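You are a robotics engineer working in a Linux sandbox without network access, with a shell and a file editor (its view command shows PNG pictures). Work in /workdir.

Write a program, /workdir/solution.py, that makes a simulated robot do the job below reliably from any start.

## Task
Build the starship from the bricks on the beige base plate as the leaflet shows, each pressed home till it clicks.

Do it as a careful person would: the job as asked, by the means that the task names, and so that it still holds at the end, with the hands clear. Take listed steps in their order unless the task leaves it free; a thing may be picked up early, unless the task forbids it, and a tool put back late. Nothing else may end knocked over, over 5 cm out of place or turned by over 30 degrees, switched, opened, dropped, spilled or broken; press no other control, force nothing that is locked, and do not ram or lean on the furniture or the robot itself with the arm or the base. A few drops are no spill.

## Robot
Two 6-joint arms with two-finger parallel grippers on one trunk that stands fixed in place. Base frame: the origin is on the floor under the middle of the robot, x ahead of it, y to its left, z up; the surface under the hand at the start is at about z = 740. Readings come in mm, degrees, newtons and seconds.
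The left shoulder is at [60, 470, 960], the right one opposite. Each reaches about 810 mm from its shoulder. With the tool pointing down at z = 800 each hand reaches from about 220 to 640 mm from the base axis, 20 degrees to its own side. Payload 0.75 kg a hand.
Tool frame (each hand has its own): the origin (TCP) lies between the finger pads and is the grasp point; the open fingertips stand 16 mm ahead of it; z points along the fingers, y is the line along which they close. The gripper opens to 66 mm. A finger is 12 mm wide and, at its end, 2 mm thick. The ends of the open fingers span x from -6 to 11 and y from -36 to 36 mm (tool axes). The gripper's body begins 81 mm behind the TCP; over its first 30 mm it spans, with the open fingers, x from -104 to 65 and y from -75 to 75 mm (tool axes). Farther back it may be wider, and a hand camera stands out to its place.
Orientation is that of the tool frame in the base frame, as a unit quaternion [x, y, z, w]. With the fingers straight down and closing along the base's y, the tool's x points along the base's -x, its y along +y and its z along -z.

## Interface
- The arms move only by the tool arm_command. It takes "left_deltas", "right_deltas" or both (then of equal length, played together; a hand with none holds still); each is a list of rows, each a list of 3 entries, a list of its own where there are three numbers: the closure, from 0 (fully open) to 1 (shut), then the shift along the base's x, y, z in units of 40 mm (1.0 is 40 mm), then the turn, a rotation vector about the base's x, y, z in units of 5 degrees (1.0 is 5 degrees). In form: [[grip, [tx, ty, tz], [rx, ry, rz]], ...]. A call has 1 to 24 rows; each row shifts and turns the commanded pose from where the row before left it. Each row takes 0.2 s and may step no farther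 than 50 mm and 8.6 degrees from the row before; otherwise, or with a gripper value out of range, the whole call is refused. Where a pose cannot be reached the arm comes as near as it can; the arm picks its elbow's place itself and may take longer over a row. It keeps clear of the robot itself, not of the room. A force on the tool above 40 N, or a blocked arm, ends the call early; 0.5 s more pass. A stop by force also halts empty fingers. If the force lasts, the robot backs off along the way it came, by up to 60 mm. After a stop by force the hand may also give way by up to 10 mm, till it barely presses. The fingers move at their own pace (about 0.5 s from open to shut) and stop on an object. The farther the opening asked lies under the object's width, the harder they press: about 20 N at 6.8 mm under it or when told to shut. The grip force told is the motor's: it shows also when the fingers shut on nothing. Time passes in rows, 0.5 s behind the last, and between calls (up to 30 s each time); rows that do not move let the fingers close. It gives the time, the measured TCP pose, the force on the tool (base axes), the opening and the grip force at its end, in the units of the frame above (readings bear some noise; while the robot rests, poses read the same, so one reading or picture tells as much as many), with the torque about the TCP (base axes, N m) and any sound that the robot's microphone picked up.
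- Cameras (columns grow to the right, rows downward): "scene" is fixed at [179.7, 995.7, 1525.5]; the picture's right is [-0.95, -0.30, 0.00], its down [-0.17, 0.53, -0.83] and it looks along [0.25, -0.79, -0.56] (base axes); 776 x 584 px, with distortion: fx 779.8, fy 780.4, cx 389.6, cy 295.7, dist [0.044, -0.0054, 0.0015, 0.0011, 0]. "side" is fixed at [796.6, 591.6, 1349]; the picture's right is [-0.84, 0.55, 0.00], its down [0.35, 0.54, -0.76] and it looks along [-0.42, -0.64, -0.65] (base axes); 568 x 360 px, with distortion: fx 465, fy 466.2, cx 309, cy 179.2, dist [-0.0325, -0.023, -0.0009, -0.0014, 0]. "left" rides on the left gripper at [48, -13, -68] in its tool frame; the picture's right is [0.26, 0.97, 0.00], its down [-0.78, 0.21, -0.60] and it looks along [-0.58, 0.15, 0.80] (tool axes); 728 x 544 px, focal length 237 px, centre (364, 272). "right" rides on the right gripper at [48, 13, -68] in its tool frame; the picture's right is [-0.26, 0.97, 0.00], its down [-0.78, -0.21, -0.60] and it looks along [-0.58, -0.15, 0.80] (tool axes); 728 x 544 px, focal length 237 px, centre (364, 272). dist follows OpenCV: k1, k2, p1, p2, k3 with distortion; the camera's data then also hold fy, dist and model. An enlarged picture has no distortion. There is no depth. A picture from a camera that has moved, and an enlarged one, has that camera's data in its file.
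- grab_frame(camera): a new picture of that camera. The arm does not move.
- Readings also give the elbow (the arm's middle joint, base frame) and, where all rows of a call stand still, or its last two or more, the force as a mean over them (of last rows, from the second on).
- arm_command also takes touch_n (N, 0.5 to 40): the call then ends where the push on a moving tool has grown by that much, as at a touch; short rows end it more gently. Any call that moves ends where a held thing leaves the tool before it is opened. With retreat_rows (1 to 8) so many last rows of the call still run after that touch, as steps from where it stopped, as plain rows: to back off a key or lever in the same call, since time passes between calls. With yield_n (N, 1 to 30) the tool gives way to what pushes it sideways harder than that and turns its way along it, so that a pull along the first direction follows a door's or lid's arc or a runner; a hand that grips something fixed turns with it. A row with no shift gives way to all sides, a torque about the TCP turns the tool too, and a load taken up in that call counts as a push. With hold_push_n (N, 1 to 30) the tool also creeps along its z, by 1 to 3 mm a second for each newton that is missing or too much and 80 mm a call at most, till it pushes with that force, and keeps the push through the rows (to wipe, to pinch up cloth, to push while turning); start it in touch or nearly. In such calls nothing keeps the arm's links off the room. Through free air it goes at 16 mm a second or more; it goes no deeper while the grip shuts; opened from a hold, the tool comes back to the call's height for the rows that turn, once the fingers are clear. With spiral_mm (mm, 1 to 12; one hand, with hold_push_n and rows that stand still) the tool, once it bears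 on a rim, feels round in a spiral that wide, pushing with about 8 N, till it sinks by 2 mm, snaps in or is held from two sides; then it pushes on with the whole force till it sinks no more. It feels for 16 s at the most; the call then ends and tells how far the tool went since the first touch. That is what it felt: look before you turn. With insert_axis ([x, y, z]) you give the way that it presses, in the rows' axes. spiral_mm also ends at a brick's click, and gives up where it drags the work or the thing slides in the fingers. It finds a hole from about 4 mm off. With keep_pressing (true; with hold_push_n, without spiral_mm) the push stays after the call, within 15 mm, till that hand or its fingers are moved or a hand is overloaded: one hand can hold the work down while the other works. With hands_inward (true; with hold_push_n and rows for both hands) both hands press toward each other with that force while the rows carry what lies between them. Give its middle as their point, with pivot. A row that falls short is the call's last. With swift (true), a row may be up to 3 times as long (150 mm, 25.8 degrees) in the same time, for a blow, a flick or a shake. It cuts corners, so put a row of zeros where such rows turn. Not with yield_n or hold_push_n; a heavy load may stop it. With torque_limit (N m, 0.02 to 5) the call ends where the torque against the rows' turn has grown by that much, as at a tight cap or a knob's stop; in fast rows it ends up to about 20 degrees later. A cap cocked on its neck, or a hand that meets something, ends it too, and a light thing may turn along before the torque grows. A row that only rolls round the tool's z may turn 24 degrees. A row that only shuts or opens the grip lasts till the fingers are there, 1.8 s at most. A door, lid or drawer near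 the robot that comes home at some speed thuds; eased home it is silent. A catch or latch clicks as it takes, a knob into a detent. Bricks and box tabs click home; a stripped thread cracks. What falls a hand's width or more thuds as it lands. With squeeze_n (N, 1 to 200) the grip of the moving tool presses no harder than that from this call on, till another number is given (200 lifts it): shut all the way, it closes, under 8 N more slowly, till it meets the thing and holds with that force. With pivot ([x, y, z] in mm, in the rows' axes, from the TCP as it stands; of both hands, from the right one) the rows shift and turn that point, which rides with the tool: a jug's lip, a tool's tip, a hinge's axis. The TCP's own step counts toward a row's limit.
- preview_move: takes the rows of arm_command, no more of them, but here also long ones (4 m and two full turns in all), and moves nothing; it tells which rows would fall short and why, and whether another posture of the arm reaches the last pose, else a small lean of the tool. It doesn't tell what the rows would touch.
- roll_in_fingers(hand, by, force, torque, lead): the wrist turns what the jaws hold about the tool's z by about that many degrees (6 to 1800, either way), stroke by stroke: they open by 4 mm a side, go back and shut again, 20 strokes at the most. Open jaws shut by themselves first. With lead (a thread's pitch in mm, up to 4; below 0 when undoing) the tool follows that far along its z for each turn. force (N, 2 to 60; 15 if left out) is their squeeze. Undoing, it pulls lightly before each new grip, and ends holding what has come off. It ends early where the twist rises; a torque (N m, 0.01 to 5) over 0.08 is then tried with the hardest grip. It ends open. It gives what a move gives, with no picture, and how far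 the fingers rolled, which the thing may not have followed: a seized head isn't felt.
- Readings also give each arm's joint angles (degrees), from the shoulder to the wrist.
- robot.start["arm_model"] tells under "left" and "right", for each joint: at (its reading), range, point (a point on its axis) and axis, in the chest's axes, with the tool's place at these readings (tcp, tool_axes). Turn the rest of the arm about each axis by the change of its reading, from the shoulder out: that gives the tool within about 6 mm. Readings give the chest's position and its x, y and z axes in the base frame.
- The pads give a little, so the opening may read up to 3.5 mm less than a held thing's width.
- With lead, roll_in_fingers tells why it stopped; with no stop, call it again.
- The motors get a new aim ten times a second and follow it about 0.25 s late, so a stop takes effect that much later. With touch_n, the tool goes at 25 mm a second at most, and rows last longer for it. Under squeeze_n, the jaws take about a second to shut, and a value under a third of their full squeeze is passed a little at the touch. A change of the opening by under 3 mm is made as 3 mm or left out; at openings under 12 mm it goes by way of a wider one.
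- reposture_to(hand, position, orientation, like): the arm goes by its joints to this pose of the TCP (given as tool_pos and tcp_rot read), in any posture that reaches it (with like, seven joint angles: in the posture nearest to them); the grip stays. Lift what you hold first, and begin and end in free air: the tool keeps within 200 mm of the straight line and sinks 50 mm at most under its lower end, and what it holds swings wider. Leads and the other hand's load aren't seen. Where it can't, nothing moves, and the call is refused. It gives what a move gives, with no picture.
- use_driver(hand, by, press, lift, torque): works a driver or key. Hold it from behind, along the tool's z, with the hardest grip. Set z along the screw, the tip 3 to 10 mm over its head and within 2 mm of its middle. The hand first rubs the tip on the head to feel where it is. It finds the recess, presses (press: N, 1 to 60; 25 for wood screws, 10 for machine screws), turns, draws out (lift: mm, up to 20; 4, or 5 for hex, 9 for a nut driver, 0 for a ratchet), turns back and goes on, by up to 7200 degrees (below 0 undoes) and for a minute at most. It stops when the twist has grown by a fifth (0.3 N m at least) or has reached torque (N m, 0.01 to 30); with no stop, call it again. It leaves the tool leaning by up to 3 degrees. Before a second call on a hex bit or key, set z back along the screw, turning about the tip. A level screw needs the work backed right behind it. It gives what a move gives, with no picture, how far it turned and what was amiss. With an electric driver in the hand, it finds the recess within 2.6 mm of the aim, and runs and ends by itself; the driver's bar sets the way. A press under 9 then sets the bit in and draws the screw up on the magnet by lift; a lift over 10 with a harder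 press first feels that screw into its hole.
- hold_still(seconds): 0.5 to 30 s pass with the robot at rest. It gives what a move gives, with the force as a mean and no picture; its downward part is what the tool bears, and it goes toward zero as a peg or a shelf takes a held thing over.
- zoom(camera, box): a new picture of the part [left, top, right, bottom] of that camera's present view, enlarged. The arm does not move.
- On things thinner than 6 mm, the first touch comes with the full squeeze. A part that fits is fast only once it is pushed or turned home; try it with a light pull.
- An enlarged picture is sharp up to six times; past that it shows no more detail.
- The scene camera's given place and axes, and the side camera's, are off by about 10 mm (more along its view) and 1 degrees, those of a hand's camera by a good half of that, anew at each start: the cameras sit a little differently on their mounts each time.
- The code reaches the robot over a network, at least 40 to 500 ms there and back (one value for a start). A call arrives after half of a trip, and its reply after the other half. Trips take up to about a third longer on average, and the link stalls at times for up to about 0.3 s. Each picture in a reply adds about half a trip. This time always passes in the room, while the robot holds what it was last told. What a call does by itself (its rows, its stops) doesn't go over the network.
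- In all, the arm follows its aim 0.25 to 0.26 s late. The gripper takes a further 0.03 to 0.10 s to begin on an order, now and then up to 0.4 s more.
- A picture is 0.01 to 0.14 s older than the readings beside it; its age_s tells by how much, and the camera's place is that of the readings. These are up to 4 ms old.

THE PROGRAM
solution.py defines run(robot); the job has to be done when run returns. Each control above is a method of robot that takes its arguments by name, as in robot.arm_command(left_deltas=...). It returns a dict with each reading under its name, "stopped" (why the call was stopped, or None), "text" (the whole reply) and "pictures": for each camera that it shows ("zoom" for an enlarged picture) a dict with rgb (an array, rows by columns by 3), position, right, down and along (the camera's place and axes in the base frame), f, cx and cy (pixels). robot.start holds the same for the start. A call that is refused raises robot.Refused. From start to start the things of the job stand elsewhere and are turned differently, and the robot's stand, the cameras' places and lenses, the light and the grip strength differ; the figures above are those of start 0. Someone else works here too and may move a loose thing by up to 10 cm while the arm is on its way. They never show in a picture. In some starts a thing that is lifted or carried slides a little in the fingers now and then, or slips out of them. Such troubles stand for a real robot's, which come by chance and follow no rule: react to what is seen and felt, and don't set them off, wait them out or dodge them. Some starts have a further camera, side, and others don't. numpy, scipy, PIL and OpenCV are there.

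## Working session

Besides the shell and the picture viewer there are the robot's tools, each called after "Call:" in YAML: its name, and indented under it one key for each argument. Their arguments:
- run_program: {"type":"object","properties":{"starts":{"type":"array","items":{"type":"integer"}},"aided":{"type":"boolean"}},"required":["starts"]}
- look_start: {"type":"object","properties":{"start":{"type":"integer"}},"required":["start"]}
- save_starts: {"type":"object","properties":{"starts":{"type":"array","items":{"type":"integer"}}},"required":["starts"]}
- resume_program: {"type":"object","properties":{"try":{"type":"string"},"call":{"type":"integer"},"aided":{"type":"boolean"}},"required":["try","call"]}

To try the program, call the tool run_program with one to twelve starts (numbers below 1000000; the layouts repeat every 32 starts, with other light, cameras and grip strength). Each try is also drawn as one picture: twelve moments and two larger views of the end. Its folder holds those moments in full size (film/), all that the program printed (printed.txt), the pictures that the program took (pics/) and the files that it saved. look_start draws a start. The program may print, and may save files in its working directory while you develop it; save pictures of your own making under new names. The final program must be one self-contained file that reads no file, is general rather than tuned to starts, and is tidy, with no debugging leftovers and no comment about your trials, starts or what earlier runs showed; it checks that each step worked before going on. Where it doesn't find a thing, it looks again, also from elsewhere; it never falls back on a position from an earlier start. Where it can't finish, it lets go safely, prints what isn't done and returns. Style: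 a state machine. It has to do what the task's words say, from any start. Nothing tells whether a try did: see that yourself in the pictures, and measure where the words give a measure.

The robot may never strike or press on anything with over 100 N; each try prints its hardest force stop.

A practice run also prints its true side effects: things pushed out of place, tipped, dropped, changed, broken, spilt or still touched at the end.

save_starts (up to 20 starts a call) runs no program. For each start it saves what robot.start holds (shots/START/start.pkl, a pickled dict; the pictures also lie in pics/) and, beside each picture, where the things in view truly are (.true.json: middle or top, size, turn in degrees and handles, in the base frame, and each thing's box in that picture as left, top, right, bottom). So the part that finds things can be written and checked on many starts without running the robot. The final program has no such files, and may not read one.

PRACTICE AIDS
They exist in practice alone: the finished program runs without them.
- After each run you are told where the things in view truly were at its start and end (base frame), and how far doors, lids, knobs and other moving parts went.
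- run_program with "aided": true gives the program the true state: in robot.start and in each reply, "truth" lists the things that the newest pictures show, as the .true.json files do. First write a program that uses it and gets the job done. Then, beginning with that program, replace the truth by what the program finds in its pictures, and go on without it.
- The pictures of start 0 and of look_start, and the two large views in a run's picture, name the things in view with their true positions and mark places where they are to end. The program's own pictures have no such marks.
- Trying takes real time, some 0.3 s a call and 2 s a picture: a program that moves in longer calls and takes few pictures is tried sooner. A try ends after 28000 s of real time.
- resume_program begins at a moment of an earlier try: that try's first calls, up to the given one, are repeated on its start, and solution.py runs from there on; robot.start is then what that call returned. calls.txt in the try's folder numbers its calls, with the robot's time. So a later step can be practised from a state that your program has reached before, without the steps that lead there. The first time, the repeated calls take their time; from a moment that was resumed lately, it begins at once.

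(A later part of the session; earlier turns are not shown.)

Call:
run_program:
  starts: [192,193,195,196,200,201,202,203,204,207,210,212]
  aided: false

```text
start 192: the program ran to its end; ended at 2386 s after 1426 calls; force stops 3, the hardest at 53 N; side effects: none; picture: runs/041_start192/film.png
truly, at the start (base frame, mm): beige base plate middle [450.0, 104.0, 751.0], turned 63.0 degrees; dark grey two-by-four brick middle [354.0, -260.0, 755.0], turned -74.0 degrees; dark grey two-by-four brick middle [499.0, -225.0, 755.0], turned 4.0 degrees; white two-by-three sloped brick middle [582.0, -1.0, 755.0], turned -33.0 degrees; white two-by-four brick middle [325.0, 52.0, 751.0], turned 133.0 degrees; white two-by-four brick middle [303.0, -51.0, 746.0], turned 133.0 degrees; red two-by-two sloped brick middle [432.0, 213.0, 755.0], turned 6.0 degrees; red two-by-two sloped brick middle [335.0, -333.0, 746.0], turned 66.0 degrees; grey two-by-six brick middle [548.0, -109.0, 755.0], turned -44.0 degrees; grey two-by-six brick middle [483.0, 220.0, 755.0], turned 87.0 degrees; black two-by-two brick middle [427.0, 271.0, 755.0], turned -90.0 degrees; white two-by-three brick middle [283.0, -154.0, 746.0], turned 157.0 degrees; white two-by-two sloped brick middle [472.0, -32.0, 755.0], turned 172.0 degrees; black round brick middle [468.0, -151.0, 755.0], turned 102.0 degrees; black round brick middle [458.0, 268.0, 755.0], turned 19.0 degrees; red two-by-four brick middle [304.0, 151.0, 746.0], turned -113.0 degrees
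truly, at the end (base frame, mm): beige base plate middle [451.0, 96.0, 751.0], turned 71.0 degrees; dark grey two-by-four brick middle [459.0, 93.0, 758.0], turned 161.0 degrees; dark grey two-by-four brick middle [428.0, 104.0, 758.0], turned 161.0 degrees; white two-by-three sloped brick middle [432.0, 103.0, 787.0], turned -19.0 degrees; white two-by-four brick middle [415.0, 66.0, 758.0], turned 161.0 degrees; white two-by-four brick middle [441.0, 142.0, 758.0], turned 161.0 degrees; red two-by-two sloped brick middle [464.0, 134.0, 758.0], turned -19.0 degrees; red two-by-two sloped brick middle [449.0, 139.0, 777.0], turned -19.0 degrees; grey two-by-six brick middle [444.0, 124.0, 767.0], turned -109.0 degrees; grey two-by-six brick middle [428.0, 79.0, 767.0], turned 71.0 degrees; black two-by-two brick middle [421.0, 106.0, 767.0], turned -109.0 degrees; white two-by-three brick middle [455.0, 95.0, 767.0], turned -19.0 degrees; white two-by-two sloped brick middle [474.0, 88.0, 768.0], turned -19.0 degrees; black round brick middle [434.0, 144.0, 767.0], turned 161.0 degrees; black round brick middle [408.0, 69.0, 767.0], turned 71.0 degrees; red two-by-four brick middle [436.0, 101.0, 777.0], turned -19.0 degrees
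Seen in place and pressed hard, but a click is missing ({'click': 1, 'pop': 1}): the grey 2x6 of step 6.
built 19 t=2385 real=5095 grasp=31 missed=0 set_down=12 dropped=0 lost=1 search=0 regrip=0 land=21 hook=55 level=21 press=20 lift_off=2 tug=0 tamp=27 stop=3

start 193: the program ran to its end; ended at 1682 s after 1142 calls; force stops 2, the hardest at 45 N; side effects: none; picture: runs/041_start193/film.png
truly, at the start (base frame, mm): beige base plate middle [451.0, 19.0, 751.0], turned 87.0 degrees; dark grey two-by-four brick middle [294.0, 147.0, 746.0], turned 47.0 degrees; dark grey two-by-four brick middle [422.0, 151.0, 755.0], turned 43.0 degrees; white two-by-three sloped brick middle [599.0, 13.0, 755.0], turned 11.0 degrees; white two-by-four brick middle [374.0, -249.0, 755.0], turned -133.0 degrees; white two-by-four brick middle [347.0, -203.0, 755.0], turned 155.0 degrees; red two-by-two sloped brick middle [429.0, 224.0, 755.0], turned -92.0 degrees; red two-by-two sloped brick middle [540.0, 113.0, 755.0], turned 15.0 degrees; grey two-by-six brick middle [419.0, -173.0, 755.0], turned 82.0 degrees; grey two-by-six brick middle [483.0, 220.0, 755.0], turned 87.0 degrees; black two-by-two brick middle [427.0, 271.0, 755.0], turned -90.0 degrees; white two-by-three brick middle [435.0, -302.0, 746.0], turned -25.0 degrees; white two-by-two sloped brick middle [325.0, 59.0, 748.0], turned 141.0 degrees; black round brick middle [555.0, -119.0, 755.0], turned -3.0 degrees; black round brick middle [459.0, 287.0, 755.0], turned -159.0 degrees; red two-by-four brick middle [551.0, 154.0, 755.0], turned 15.0 degrees
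truly, at the end (base frame, mm): beige base plate middle [460.0, 7.0, 751.0], turned 89.0 degrees; dark grey two-by-four brick middle [436.0, 7.0, 758.0], turned 179.0 degrees; dark grey two-by-four brick middle [468.0, 6.0, 758.0], turned -1.0 degrees; white two-by-three sloped brick middle [440.0, 7.0, 787.0], turned -1.0 degrees; white two-by-four brick middle [436.0, -33.0, 758.0], turned 179.0 degrees; white two-by-four brick middle [437.0, 47.0, 758.0], turned -1.0 degrees; red two-by-two sloped brick middle [460.0, -33.0, 758.0], turned -1.0 degrees; red two-by-two sloped brick middle [444.0, -33.0, 777.0], turned -1.0 degrees; grey two-by-six brick middle [444.0, -17.0, 767.0], turned 89.0 degrees; grey two-by-six brick middle [445.0, 31.0, 767.0], turned 89.0 degrees; black two-by-two brick middle [428.0, 7.0, 767.0], turned -91.0 degrees; white two-by-three brick middle [464.0, 6.0, 767.0], turned 179.0 degrees; white two-by-two sloped brick middle [484.0, 6.0, 767.0], turned -1.0 degrees; black round brick middle [428.0, -33.0, 767.0], turned -1.0 degrees; black round brick middle [429.0, 47.0, 767.0], turned -91.0 degrees; red two-by-four brick middle [444.0, 7.0, 777.0], turned -1.0 degrees
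built 19 t=1681 real=3552 grasp=29 missed=0 set_down=10 dropped=0 lost=0 search=0 regrip=0 land=20 hook=49 level=20 press=19 lift_off=1 tug=0 tamp=11 stop=2

start 195: the program ran to its end; ended at 1867 s after 1287 calls; force stops 3, the hardest at 45 N; side effects: none; picture: runs/041_start195/film.png
truly, at the start (base frame, mm): beige base plate middle [485.0, -82.0, 751.0], turned -76.0 degrees; dark grey two-by-four brick middle [477.0, -351.0, 755.0], turned -144.0 degrees; dark grey two-by-four brick middle [560.0, -274.0, 755.0], turned -43.0 degrees; white two-by-three sloped brick middle [551.0, -359.0, 755.0], turned -70.0 degrees; white two-by-four brick middle [583.0, -176.0, 755.0], turned 133.0 degrees; white two-by-four brick middle [299.0, -357.0, 746.0], turned 27.0 degrees; red two-by-two sloped brick middle [429.0, 74.0, 755.0], turned -92.0 degrees; red two-by-two sloped brick middle [346.0, -252.0, 755.0], turned -125.0 degrees; grey two-by-six brick middle [301.0, -244.0, 746.0], turned -66.0 degrees; grey two-by-six brick middle [483.0, 70.0, 755.0], turned 87.0 degrees; black two-by-two brick middle [438.0, 133.0, 755.0], turned 139.0 degrees; white two-by-three brick middle [341.0, -106.0, 755.0], turned -141.0 degrees; white two-by-two sloped brick middle [373.0, -143.0, 755.0], turned 78.0 degrees; black round brick middle [577.0, -448.0, 746.0], turned -92.0 degrees; black round brick middle [480.0, 138.0, 755.0], turned 95.0 degrees; red two-by-four brick middle [590.0, 110.0, 755.0], turned 114.0 degrees
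truly, at the end (base frame, mm): beige base plate middle [478.0, -87.0, 751.0], turned -77.0 degrees; dark grey two-by-four brick middle [455.0, -92.0, 758.0], turned -167.0 degrees; dark grey two-by-four brick middle [486.0, -85.0, 758.0], turned 13.0 degrees; white two-by-three sloped brick middle [513.0, -79.0, 758.0], turned 13.0 degrees; white two-by-four brick middle [446.0, -53.0, 758.0], turned -167.0 degrees; white two-by-four brick middle [463.0, -131.0, 758.0], turned 13.0 degrees; red two-by-two sloped brick middle [469.0, -48.0, 758.0], turned 13.0 degrees; red two-by-two sloped brick middle [487.0, -126.0, 758.0], turned 13.0 degrees; grey two-by-six brick middle [468.0, -114.0, 767.0], turned 103.0 degrees; grey two-by-six brick middle [457.0, -67.0, 767.0], turned 103.0 degrees; black two-by-two brick middle [447.0, -94.0, 767.0], turned -77.0 degrees; white two-by-three brick middle [482.0, -86.0, 767.0], turned -167.0 degrees; white two-by-two sloped brick middle [501.0, -82.0, 767.0], turned 13.0 degrees; black round brick middle [456.0, -133.0, 767.0], turned -77.0 degrees; black round brick middle [438.0, -55.0, 767.0], turned 12.0 degrees; red two-by-four brick middle [462.0, -91.0, 777.0], turned 13.0 degrees
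built 19 t=1867 real=3705 grasp=30 missed=0 set_down=11 dropped=0 lost=1 search=0 regrip=0 land=21 hook=63 level=20 press=19 lift_off=2 tug=0 tamp=14 stop=3

start 196: the program ran to its end; ended at 1866 s after 1187 calls; force stops 2, the hardest at 43 N; side effects: none; picture: runs/041_start196/film.png
truly, at the start (base frame, mm): beige base plate middle [474.0, -28.0, 751.0], turned -88.0 degrees; dark grey two-by-four brick middle [344.0, -102.0, 752.0], turned 154.0 degrees; dark grey two-by-four brick middle [561.0, -335.0, 755.0], turned 129.0 degrees; white two-by-three sloped brick middle [316.0, 133.0, 746.0], turned 129.0 degrees; white two-by-four brick middle [386.0, -271.0, 755.0], turned 74.0 degrees; white two-by-four brick middle [593.0, -268.0, 755.0], turned -23.0 degrees; red two-by-two sloped brick middle [428.0, 131.0, 755.0], turned -59.0 degrees; red two-by-two sloped brick middle [303.0, -64.0, 746.0], turned -31.0 degrees; grey two-by-six brick middle [526.0, 58.0, 755.0], turned -174.0 degrees; grey two-by-six brick middle [493.0, 133.0, 755.0], turned 88.0 degrees; black two-by-two brick middle [437.0, 184.0, 755.0], turned -90.0 degrees; white two-by-three brick middle [286.0, -148.0, 746.0], turned 14.0 degrees; white two-by-two sloped brick middle [421.0, 335.0, 746.0], turned 52.0 degrees; black round brick middle [596.0, -139.0, 755.0], turned 48.0 degrees; black round brick middle [466.0, 195.0, 755.0], turned -8.0 degrees; red two-by-four brick middle [290.0, 5.0, 746.0], turned -76.0 degrees
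truly, at the end (base frame, mm): beige base plate middle [456.0, -35.0, 751.0], turned -87.0 degrees; dark grey two-by-four brick middle [464.0, -35.0, 758.0], turned 3.0 degrees; dark grey two-by-four brick middle [432.0, -36.0, 758.0], turned -177.0 degrees; white two-by-three sloped brick middle [492.0, -33.0, 758.0], turned 3.0 degrees; white two-by-four brick middle [434.0, -76.0, 758.0], turned 3.0 degrees; white two-by-four brick middle [430.0, 4.0, 758.0], turned 3.0 degrees; red two-by-two sloped brick middle [454.0, 5.0, 758.0], turned 3.0 degrees; red two-by-two sloped brick middle [458.0, -75.0, 758.0], turned 3.0 degrees; grey two-by-six brick middle [441.0, -60.0, 767.0], turned 93.0 degrees; grey two-by-six brick middle [438.0, -12.0, 767.0], turned 93.0 degrees; black two-by-two brick middle [424.0, -37.0, 767.0], turned -177.0 degrees; white two-by-three brick middle [460.0, -35.0, 767.0], turned 3.0 degrees; white two-by-two sloped brick middle [480.0, -34.0, 767.0], turned 3.0 degrees; black round brick middle [426.0, -77.0, 767.0], turned 3.0 degrees; black round brick middle [422.0, 3.0, 767.0], turned 3.0 degrees; red two-by-four brick middle [440.0, -36.0, 777.0], turned -177.0 degrees
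built 19 t=1865 real=4471 grasp=26 missed=0 set_down=7 dropped=0 lost=0 search=0 regrip=0 land=22 hook=64 level=22 press=19 lift_off=3 tug=0 tamp=12 stop=2

start 200: the program ran to its end; ended at 2040 s after 1323 calls; force stops 2, the hardest at 49 N; side effects: none; picture: runs/041_start200/film.png
truly, at the start (base frame, mm): beige base plate middle [442.0, -139.0, 751.0], turned -170.0 degrees; dark grey two-by-four brick middle [369.0, -34.0, 755.0], turned -167.0 degrees; dark grey two-by-four brick middle [509.0, -390.0, 755.0], turned -138.0 degrees; white two-by-three sloped brick middle [296.0, -139.0, 746.0], turned -77.0 degrees; white two-by-four brick middle [533.0, 48.0, 755.0], turned 9.0 degrees; white two-by-four brick middle [382.0, -288.0, 755.0], turned -58.0 degrees; red two-by-two sloped brick middle [429.0, 24.0, 755.0], turned -92.0 degrees; red two-by-two sloped brick middle [512.0, -344.0, 755.0], turned -34.0 degrees; grey two-by-six brick middle [598.0, -113.0, 755.0], turned 155.0 degrees; grey two-by-six brick middle [483.0, 20.0, 755.0], turned 87.0 degrees; black two-by-two brick middle [437.0, 85.0, 755.0], turned -37.0 degrees; white two-by-three brick middle [387.0, -522.0, 746.0], turned 124.0 degrees; white two-by-two sloped brick middle [355.0, -170.0, 755.0], turned 169.0 degrees; black round brick middle [559.0, -284.0, 755.0], turned 156.0 degrees; black round brick middle [480.0, 88.0, 755.0], turned 95.0 degrees; red two-by-four brick middle [502.0, 259.0, 746.0], turned -102.0 degrees
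truly, at the end (base frame, mm): beige base plate middle [448.0, -130.0, 751.0], turned -171.0 degrees; dark grey two-by-four brick middle [424.0, -133.0, 758.0], turned -171.0 degrees; dark grey two-by-four brick middle [456.0, -128.0, 758.0], turned -171.0 degrees; white two-by-three sloped brick middle [484.0, -124.0, 758.0], turned 9.0 degrees; white two-by-four brick middle [418.0, -94.0, 758.0], turned 9.0 degrees; white two-by-four brick middle [431.0, -173.0, 758.0], turned 9.0 degrees; red two-by-two sloped brick middle [439.0, -172.0, 777.0], turned 9.0 degrees; red two-by-two sloped brick middle [454.0, -169.0, 758.0], turned 9.0 degrees; grey two-by-six brick middle [436.0, -156.0, 767.0], turned 99.0 degrees; grey two-by-six brick middle [429.0, -108.0, 767.0], turned 99.0 degrees; black two-by-two brick middle [417.0, -135.0, 767.0], turned -81.0 degrees; white two-by-three brick middle [452.0, -129.0, 767.0], turned -171.0 degrees; white two-by-two sloped brick middle [472.0, -126.0, 768.0], turned 9.0 degrees; black round brick middle [423.0, -174.0, 767.0], turned 99.0 degrees; black round brick middle [410.0, -95.0, 767.0], turned 99.0 degrees; red two-by-four brick middle [432.0, -132.0, 777.0], turned -171.0 degrees
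built 19 t=2040 real=4797 grasp=29 missed=0 set_down=10 dropped=0 lost=2 search=1 regrip=0 land=20 hook=56 level=19 press=19 lift_off=1 tug=0 tamp=18 stop=2

start 201: the program ran to its end; ended at 2015 s after 1400 calls; force stops 1, the hardest at 49 N; side effects: none; picture: runs/041_start201/film.png
truly, at the start (base frame, mm): beige base plate middle [471.0, -144.0, 751.0], turned -85.0 degrees; dark grey two-by-four brick middle [557.0, -309.0, 755.0], turned -1.0 degrees; dark grey two-by-four brick middle [375.0, -449.0, 755.0], turned -102.0 degrees; white two-by-three sloped brick middle [287.0, -163.0, 746.0], turned 117.0 degrees; white two-by-four brick middle [603.0, -138.0, 755.0], turned -176.0 degrees; white two-by-four brick middle [422.0, -282.0, 755.0], turned 161.0 degrees; red two-by-two sloped brick middle [444.0, 32.0, 755.0], turned 9.0 degrees; red two-by-two sloped brick middle [338.0, -248.0, 743.0], turned 82.0 degrees; grey two-by-six brick middle [594.0, -72.0, 755.0], turned 136.0 degrees; grey two-by-six brick middle [512.0, 14.0, 755.0], turned 169.0 degrees; black two-by-two brick middle [425.0, 66.0, 755.0], turned -87.0 degrees; white two-by-three brick middle [454.0, -482.0, 746.0], turned -110.0 degrees; white two-by-two sloped brick middle [303.0, -109.0, 746.0], turned -39.0 degrees; black round brick middle [611.0, -176.0, 755.0], turned 112.0 degrees; black round brick middle [482.0, 67.0, 755.0], turned 134.0 degrees; red two-by-four brick middle [351.0, -72.0, 755.0], turned 91.0 degrees
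truly, at the end (base frame, mm): beige base plate middle [478.0, -140.0, 751.0], turned -94.0 degrees; dark grey two-by-four brick middle [486.0, -140.0, 758.0], turned -4.0 degrees; dark grey two-by-four brick middle [454.0, -138.0, 758.0], turned 176.0 degrees; white two-by-three sloped brick middle [514.0, -142.0, 758.0], turned -4.0 degrees; white two-by-four brick middle [457.0, -98.0, 758.0], turned 176.0 degrees; white two-by-four brick middle [452.0, -178.0, 758.0], turned 177.0 degrees; red two-by-two sloped brick middle [481.0, -100.0, 758.0], turned -4.0 degrees; red two-by-two sloped brick middle [465.0, -99.0, 777.0], turned -4.0 degrees; grey two-by-six brick middle [461.0, -163.0, 767.0], turned 86.0 degrees; grey two-by-six brick middle [464.0, -115.0, 767.0], turned 86.0 degrees; black two-by-two brick middle [446.0, -138.0, 767.0], turned -94.0 degrees; white two-by-three brick middle [482.0, -140.0, 767.0], turned 176.0 degrees; white two-by-two sloped brick middle [502.0, -141.0, 767.0], turned -4.0 degrees; black round brick middle [449.0, -98.0, 767.0], turned 86.0 degrees; black round brick middle [444.0, -178.0, 767.0], turned 87.0 degrees; red two-by-four brick middle [462.0, -139.0, 777.0], turned -4.0 degrees
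Seen in place and pressed hard, but a click is missing ({'click': 0, 'pop': 0}): the blue 2x2 slope of step 11.
built 19 t=2014 real=3990 grasp=30 missed=0 set_down=11 dropped=0 lost=1 search=0 regrip=0 land=23 hook=73 level=21 press=19 lift_off=4 tug=0 tamp=15 stop=1

start 202: the program ran to its end; ended at 1810 s after 1214 calls; force stops 0; side effects: none; picture: runs/041_start202/film.png
truly, at the start (base frame, mm): beige base plate middle [506.0, -75.0, 751.0], turned -88.0 degrees; dark grey two-by-four brick middle [602.0, -111.0, 755.0], turned 97.0 degrees; dark grey two-by-four brick middle [555.0, -375.0, 755.0], turned 20.0 degrees; white two-by-three sloped brick middle [323.0, 8.0, 746.0], turned 96.0 degrees; white two-by-four brick middle [515.0, -232.0, 755.0], turned -34.0 degrees; white two-by-four brick middle [285.0, -113.0, 746.0], turned -169.0 degrees; red two-by-two sloped brick middle [429.0, 74.0, 755.0], turned -92.0 degrees; red two-by-two sloped brick middle [548.0, -327.0, 755.0], turned 172.0 degrees; grey two-by-six brick middle [308.0, -61.0, 746.0], turned 55.0 degrees; grey two-by-six brick middle [483.0, 70.0, 755.0], turned 87.0 degrees; black two-by-two brick middle [427.0, 112.0, 755.0], turned -52.0 degrees; white two-by-three brick middle [288.0, -333.0, 746.0], turned 30.0 degrees; white two-by-two sloped brick middle [407.0, -151.0, 755.0], turned 37.0 degrees; black round brick middle [321.0, -421.0, 746.0], turned 77.0 degrees; black round brick middle [480.0, 138.0, 755.0], turned 95.0 degrees; red two-by-four brick middle [377.0, -24.0, 755.0], turned 59.0 degrees
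truly, at the end (base frame, mm): beige base plate middle [489.0, -95.0, 751.0], turned -88.0 degrees; dark grey two-by-four brick middle [497.0, -94.0, 758.0], turned 2.0 degrees; dark grey two-by-four brick middle [465.0, -96.0, 758.0], turned 2.0 degrees; white two-by-three sloped brick middle [469.0, -95.0, 787.0], turned 2.0 degrees; white two-by-four brick middle [466.0, -135.0, 758.0], turned 2.0 degrees; white two-by-four brick middle [463.0, -56.0, 758.0], turned -178.0 degrees; red two-by-two sloped brick middle [487.0, -55.0, 758.0], turned 2.0 degrees; red two-by-two sloped brick middle [490.0, -135.0, 758.0], turned 2.0 degrees; grey two-by-six brick middle [474.0, -119.0, 767.0], turned 92.0 degrees; grey two-by-six brick middle [472.0, -71.0, 767.0], turned 92.0 degrees; black two-by-two brick middle [457.0, -96.0, 767.0], turned -88.0 degrees; white two-by-three brick middle [493.0, -94.0, 767.0], turned -178.0 degrees; white two-by-two sloped brick middle [513.0, -94.0, 767.0], turned 2.0 degrees; black round brick middle [458.0, -136.0, 767.0], turned 92.0 degrees; black round brick middle [455.0, -56.0, 767.0], turned 2.0 degrees; red two-by-four brick middle [473.0, -95.0, 777.0], turned 2.0 degrees
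built 19 t=1810 real=3600 grasp=29 missed=0 set_down=10 dropped=0 lost=0 search=0 regrip=0 land=22 hook=63 level=20 press=19 lift_off=3 tug=0 tamp=12 stop=0

start 203: the program ran to its end; ended at 2104 s after 1334 calls; force stops 3, the hardest at 47 N; side effects: none; picture: runs/041_start203/film.png
truly, at the start (base frame, mm): beige base plate middle [480.0, -116.0, 751.0], turned -46.0 degrees; dark grey two-by-four brick middle [338.0, -292.0, 746.0], turned -179.0 degrees; dark grey two-by-four brick middle [346.0, -58.0, 746.0], turned 172.0 degrees; white two-by-three sloped brick middle [375.0, -304.0, 752.0], turned 12.0 degrees; white two-by-four brick middle [622.0, -299.0, 755.0], turned -29.0 degrees; white two-by-four brick middle [417.0, -417.0, 752.0], turned -146.0 degrees; red two-by-two sloped brick middle [479.0, 74.0, 755.0], turned -92.0 degrees; red two-by-two sloped brick middle [599.0, -197.0, 755.0], turned 156.0 degrees; grey two-by-six brick middle [625.0, -83.0, 755.0], turned -37.0 degrees; grey two-by-six brick middle [533.0, 70.0, 755.0], turned 87.0 degrees; black two-by-two brick middle [477.0, 121.0, 755.0], turned -90.0 degrees; white two-by-three brick middle [366.0, -110.0, 746.0], turned 150.0 degrees; white two-by-two sloped brick middle [564.0, 17.0, 755.0], turned 43.0 degrees; black round brick middle [349.0, -342.0, 746.0], turned 144.0 degrees; black round brick middle [520.0, 125.0, 755.0], turned -178.0 degrees; red two-by-four brick middle [390.0, 34.0, 755.0], turned 70.0 degrees
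truly, at the end (base frame, mm): beige base plate middle [484.0, -131.0, 751.0], turned -45.0 degrees; dark grey two-by-four brick middle [467.0, -148.0, 758.0], turned -135.0 degrees; dark grey two-by-four brick middle [490.0, -126.0, 758.0], turned -135.0 degrees; white two-by-three sloped brick middle [470.0, -145.0, 787.0], turned 45.0 degrees; white two-by-four brick middle [439.0, -120.0, 758.0], turned 45.0 degrees; white two-by-four brick middle [495.0, -177.0, 758.0], turned -135.0 degrees; red two-by-two sloped brick middle [501.0, -171.0, 777.0], turned 44.0 degrees; red two-by-two sloped brick middle [445.0, -114.0, 777.0], turned 45.0 degrees; grey two-by-six brick middle [456.0, -125.0, 767.0], turned -45.0 degrees; grey two-by-six brick middle [490.0, -160.0, 767.0], turned -45.0 degrees; black two-by-two brick middle [462.0, -154.0, 767.0], turned -135.0 degrees; white two-by-three brick middle [487.0, -128.0, 767.0], turned -135.0 degrees; white two-by-two sloped brick middle [501.0, -114.0, 767.0], turned 45.0 degrees; black round brick middle [434.0, -125.0, 767.0], turned 135.0 degrees; black round brick middle [490.0, -182.0, 767.0], turned 135.0 degrees; red two-by-four brick middle [473.0, -142.0, 777.0], turned 45.0 degrees
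Seen in place and pressed hard, but a click is missing ({'click': 1, 'pop': 1}): the red 2x4 of step 10.
built 19 t=2104 real=4348 grasp=29 missed=0 set_down=10 dropped=0 lost=0 search=0 regrip=0 land=20 hook=45 level=20 press=20 lift_off=1 tug=0 tamp=27 stop=3

start 204: the program ran to its end; ended at 2241 s after 1255 calls; force stops 0; side effects: none; picture: runs/041_start204/film.png
truly, at the start (base frame, mm): beige base plate middle [465.0, -85.0, 751.0], turned -88.0 degrees; dark grey two-by-four brick middle [344.0, -347.0, 755.0], turned 79.0 degrees; dark grey two-by-four brick middle [333.0, -401.0, 751.0], turned -114.0 degrees; white two-by-three sloped brick middle [302.0, -292.0, 746.0], turned 145.0 degrees; white two-by-four brick middle [287.0, -25.0, 746.0], turned -10.0 degrees; white two-by-four brick middle [463.0, -460.0, 746.0], turned 119.0 degrees; red two-by-two sloped brick middle [432.0, 80.0, 755.0], turned -92.0 degrees; red two-by-two sloped brick middle [373.0, -423.0, 743.0], turned 146.0 degrees; grey two-by-six brick middle [584.0, -133.0, 755.0], turned 153.0 degrees; grey two-by-six brick middle [494.0, 70.0, 755.0], turned -25.0 degrees; black two-by-two brick middle [441.0, 114.0, 755.0], turned 162.0 degrees; white two-by-three brick middle [590.0, -313.0, 755.0], turned -131.0 degrees; white two-by-two sloped brick middle [439.0, 270.0, 746.0], turned 13.0 degrees; black round brick middle [375.0, -63.0, 755.0], turned 69.0 degrees; black round brick middle [510.0, 111.0, 755.0], turned -100.0 degrees; red two-by-four brick middle [351.0, -8.0, 755.0], turned -165.0 degrees
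truly, at the end (base frame, mm): beige base plate middle [459.0, -72.0, 751.0], turned -89.0 degrees; dark grey two-by-four brick middle [435.0, -73.0, 758.0], turned 1.0 degrees; dark grey two-by-four brick middle [467.0, -72.0, 758.0], turned -179.0 degrees; white two-by-three sloped brick middle [495.0, -72.0, 758.0], turned 1.0 degrees; white two-by-four brick middle [435.0, -33.0, 758.0], turned 1.0 degrees; white two-by-four brick middle [436.0, -113.0, 758.0], turned -179.0 degrees; red two-by-two sloped brick middle [444.0, -113.0, 777.0], turned 1.0 degrees; red two-by-two sloped brick middle [443.0, -33.0, 777.0], turned 1.0 degrees; grey two-by-six brick middle [444.0, -97.0, 767.0], turned 91.0 degrees; grey two-by-six brick middle [443.0, -49.0, 767.0], turned -89.0 degrees; black two-by-two brick middle [427.0, -73.0, 767.0], turned 91.0 degrees; white two-by-three brick middle [463.0, -72.0, 767.0], turned -179.0 degrees; white two-by-two sloped brick middle [483.0, -72.0, 767.0], turned 1.0 degrees; black round brick middle [428.0, -113.0, 767.0], turned 1.0 degrees; black round brick middle [427.0, -33.0, 767.0], turned -179.0 degrees; red two-by-four brick middle [443.0, -73.0, 777.0], turned -179.0 degrees
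built 19 t=2241 real=5382 grasp=31 missed=0 set_down=12 dropped=0 lost=0 search=1 regrip=0 land=20 hook=55 level=20 press=19 lift_off=2 tug=1 tamp=12 stop=0

start 207: the program ran to its end; ended at 2294 s after 1429 calls; force stops 1, the hardest at 49 N; side effects: none; picture: runs/041_start207/film.png
truly, at the start (base frame, mm): beige base plate middle [504.0, -76.0, 751.0], turned 81.0 degrees; dark grey two-by-four brick middle [498.0, -252.0, 755.0], turned 157.0 degrees; dark grey two-by-four brick middle [443.0, -393.0, 746.0], turned -131.0 degrees; white two-by-three sloped brick middle [385.0, -199.0, 755.0], turned 33.0 degrees; white two-by-four brick middle [306.0, -3.0, 746.0], turned -93.0 degrees; white two-by-four brick middle [332.0, -298.0, 752.0], turned -137.0 degrees; red two-by-two sloped brick middle [429.0, 124.0, 755.0], turned -92.0 degrees; red two-by-two sloped brick middle [339.0, -66.0, 755.0], turned -165.0 degrees; grey two-by-six brick middle [333.0, 53.0, 753.0], turned 47.0 degrees; grey two-by-six brick middle [483.0, 120.0, 755.0], turned 87.0 degrees; black two-by-two brick middle [449.0, 191.0, 755.0], turned -81.0 degrees; white two-by-three brick middle [379.0, -397.0, 746.0], turned 159.0 degrees; white two-by-two sloped brick middle [303.0, -84.0, 746.0], turned 133.0 degrees; black round brick middle [370.0, -146.0, 755.0], turned 154.0 degrees; black round brick middle [437.0, 157.0, 755.0], turned 173.0 degrees; red two-by-four brick middle [295.0, 149.0, 746.0], turned -91.0 degrees
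truly, at the end (base frame, mm): beige base plate middle [501.0, -85.0, 751.0], turned 82.0 degrees; dark grey two-by-four brick middle [502.0, -77.0, 758.0], turned -98.0 degrees; dark grey two-by-four brick middle [498.0, -109.0, 758.0], turned -98.0 degrees; white two-by-three sloped brick middle [506.0, -49.0, 758.0], turned 82.0 degrees; white two-by-four brick middle [537.0, -114.0, 758.0], turned -98.0 degrees; white two-by-four brick middle [458.0, -103.0, 758.0], turned -98.0 degrees; red two-by-two sloped brick middle [541.0, -91.0, 758.0], turned 82.0 degrees; red two-by-two sloped brick middle [461.0, -80.0, 758.0], turned 82.0 degrees; grey two-by-six brick middle [475.0, -98.0, 767.0], turned -8.0 degrees; grey two-by-six brick middle [523.0, -104.0, 767.0], turned -8.0 degrees; black two-by-two brick middle [497.0, -117.0, 767.0], turned -8.0 degrees; white two-by-three brick middle [502.0, -81.0, 767.0], turned -98.0 degrees; white two-by-two sloped brick middle [504.0, -61.0, 767.0], turned 82.0 degrees; black round brick middle [457.0, -111.0, 767.0], turned 172.0 degrees; black round brick middle [536.0, -122.0, 767.0], turned 172.0 degrees; red two-by-four brick middle [499.0, -101.0, 777.0], turned -98.0 degrees
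built 19 t=2294 real=5719 grasp=35 missed=0 set_down=15 dropped=0 lost=0 search=0 regrip=0 land=24 hook=77 level=21 press=20 lift_off=6 tug=2 tamp=11 stop=1

start 210: the program ran to its end; ended at 1858 s after 1296 calls; force stops 0; side effects: none; picture: runs/041_start210/film.png
truly, at the start (base frame, mm): beige base plate middle [527.0, -29.0, 751.0], turned 88.0 degrees; dark grey two-by-four brick middle [466.0, -376.0, 746.0], turned 93.0 degrees; dark grey two-by-four brick middle [615.0, -138.0, 755.0], turned 23.0 degrees; white two-by-three sloped brick middle [347.0, -91.0, 746.0], turned -81.0 degrees; white two-by-four brick middle [373.0, 27.0, 748.0], turned 80.0 degrees; white two-by-four brick middle [344.0, 18.0, 746.0], turned 145.0 degrees; red two-by-two sloped brick middle [479.0, 174.0, 755.0], turned -92.0 degrees; red two-by-two sloped brick middle [455.0, -301.0, 755.0], turned 127.0 degrees; grey two-by-six brick middle [558.0, -375.0, 746.0], turned 160.0 degrees; grey two-by-six brick middle [521.0, 183.0, 755.0], turned 110.0 degrees; black two-by-two brick middle [484.0, 243.0, 755.0], turned -10.0 degrees; white two-by-three brick middle [375.0, -353.0, 746.0], turned 40.0 degrees; white two-by-two sloped brick middle [414.0, -55.0, 755.0], turned -151.0 degrees; black round brick middle [438.0, -3.0, 755.0], turned -96.0 degrees; black round brick middle [530.0, 238.0, 755.0], turned 95.0 degrees; red two-by-four brick middle [340.0, 208.0, 746.0], turned 111.0 degrees
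truly, at the end (base frame, mm): beige base plate middle [509.0, -52.0, 751.0], turned 76.0 degrees; dark grey two-by-four brick middle [511.0, -44.0, 758.0], turned -105.0 degrees; dark grey two-by-four brick middle [503.0, -75.0, 758.0], turned 76.0 degrees; white two-by-three sloped brick middle [518.0, -17.0, 758.0], turned 76.0 degrees; white two-by-four brick middle [541.0, -85.0, 758.0], turned -104.0 degrees; white two-by-four brick middle [464.0, -65.0, 758.0], turned 75.0 degrees; red two-by-two sloped brick middle [547.0, -62.0, 758.0], turned 76.0 degrees; red two-by-two sloped brick middle [470.0, -42.0, 758.0], turned 76.0 degrees; grey two-by-six brick middle [481.0, -61.0, 767.0], turned 165.0 degrees; grey two-by-six brick middle [528.0, -73.0, 767.0], turned -14.0 degrees; black two-by-two brick middle [501.0, -83.0, 767.0], turned -14.0 degrees; white two-by-three brick middle [510.0, -48.0, 767.0], turned 75.0 degrees; white two-by-two sloped brick middle [515.0, -29.0, 768.0], turned 76.0 degrees; black round brick middle [462.0, -73.0, 767.0], turned -104.0 degrees; black round brick middle [539.0, -93.0, 767.0], turned 166.0 degrees; red two-by-four brick middle [505.0, -67.0, 777.0], turned 76.0 degrees
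built 19 t=1858 real=3772 grasp=34 missed=2 set_down=13 dropped=0 lost=0 search=0 regrip=0 land=19 hook=55 level=19 press=19 lift_off=0 tug=0 tamp=11 stop=0

start 212: the program ran to its end; ended at 1962 s after 1210 calls; force stops 1, the hardest at 40 N; side effects: none; picture: runs/041_start212/film.png
truly, at the start (base frame, mm): beige base plate middle [520.0, -45.0, 751.0], turned -89.0 degrees; dark grey two-by-four brick middle [575.0, -333.0, 755.0], turned -169.0 degrees; dark grey two-by-four brick middle [608.0, -27.0, 755.0], turned -43.0 degrees; white two-by-three sloped brick middle [543.0, -238.0, 755.0], turned 176.0 degrees; white two-by-four brick middle [351.0, -104.0, 746.0], turned 61.0 degrees; white two-by-four brick middle [617.0, -187.0, 755.0], turned 101.0 degrees; red two-by-two sloped brick middle [508.0, 133.0, 755.0], turned -142.0 degrees; red two-by-two sloped brick middle [449.0, -422.0, 746.0], turned -86.0 degrees; grey two-by-six brick middle [628.0, -131.0, 755.0], turned -177.0 degrees; grey two-by-six brick middle [575.0, 147.0, 755.0], turned -132.0 degrees; black two-by-two brick middle [490.0, 168.0, 755.0], turned -91.0 degrees; white two-by-three brick middle [412.0, -186.0, 755.0], turned 92.0 degrees; white two-by-two sloped brick middle [447.0, 141.0, 755.0], turned 69.0 degrees; black round brick middle [467.0, -180.0, 755.0], turned 42.0 degrees; black round brick middle [480.0, 97.0, 755.0], turned 144.0 degrees; red two-by-four brick middle [504.0, 341.0, 746.0], turned 111.0 degrees
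truly, at the end (base frame, mm): beige base plate middle [491.0, -59.0, 751.0], turned -84.0 degrees; dark grey two-by-four brick middle [467.0, -61.0, 758.0], turned -174.0 degrees; dark grey two-by-four brick middle [499.0, -58.0, 758.0], turned -174.0 degrees; white two-by-three sloped brick middle [471.0, -61.0, 787.0], turned 6.0 degrees; white two-by-four brick middle [472.0, -101.0, 758.0], turned 6.0 degrees; white two-by-four brick middle [463.0, -22.0, 758.0], turned 6.0 degrees; red two-by-two sloped brick middle [487.0, -19.0, 758.0], turned 6.0 degrees; red two-by-two sloped brick middle [496.0, -98.0, 758.0], turned 6.0 degrees; grey two-by-six brick middle [473.0, -37.0, 767.0], turned -84.0 degrees; grey two-by-six brick middle [478.0, -84.0, 767.0], turned -84.0 degrees; black two-by-two brick middle [459.0, -62.0, 767.0], turned -174.0 degrees; white two-by-three brick middle [495.0, -58.0, 767.0], turned 6.0 degrees; white two-by-two sloped brick middle [515.0, -56.0, 767.0], turned 6.0 degrees; black round brick middle [464.0, -102.0, 767.0], turned 6.0 degrees; black round brick middle [455.0, -22.0, 767.0], turned 96.0 degrees; red two-by-four brick middle [475.0, -60.0, 777.0], turned 6.0 degrees
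built 19 t=1961 real=5014 grasp=30 missed=0 set_down=11 dropped=0 lost=1 search=0 regrip=0 land=19 hook=45 level=19 press=19 lift_off=0 tug=0 tamp=14 stop=1
```

```bash
cd /workdir; cat dev/last.py; cd dev; python3 last.py 041
```

```text
"""last.py RUN : the last picture of each start"""
from env import *
import glob
ims=[];L=[]
for d in sorted(glob.glob('/workdir/runs/%s_start*'%sys.argv[1])):
    if len(sys.argv)>2 and d.split('start')[1] not in sys.argv[2:]: continue
    f=max(glob.glob(d+'/pics/*zoom.png'),key=lambda f:int(os.path.basename(f).split('_')[0]))
    im=cv2.imread(f); im=np.uint8(np.clip(255*(im/255.)**0.7,0,255)); ims.append(im); L.append(d.split('_')[-1])
mont(ims,'/tmp/v.png',3 if len(ims)<10 else 4,0.66 if len(ims)<10 else 0.55,L)
```

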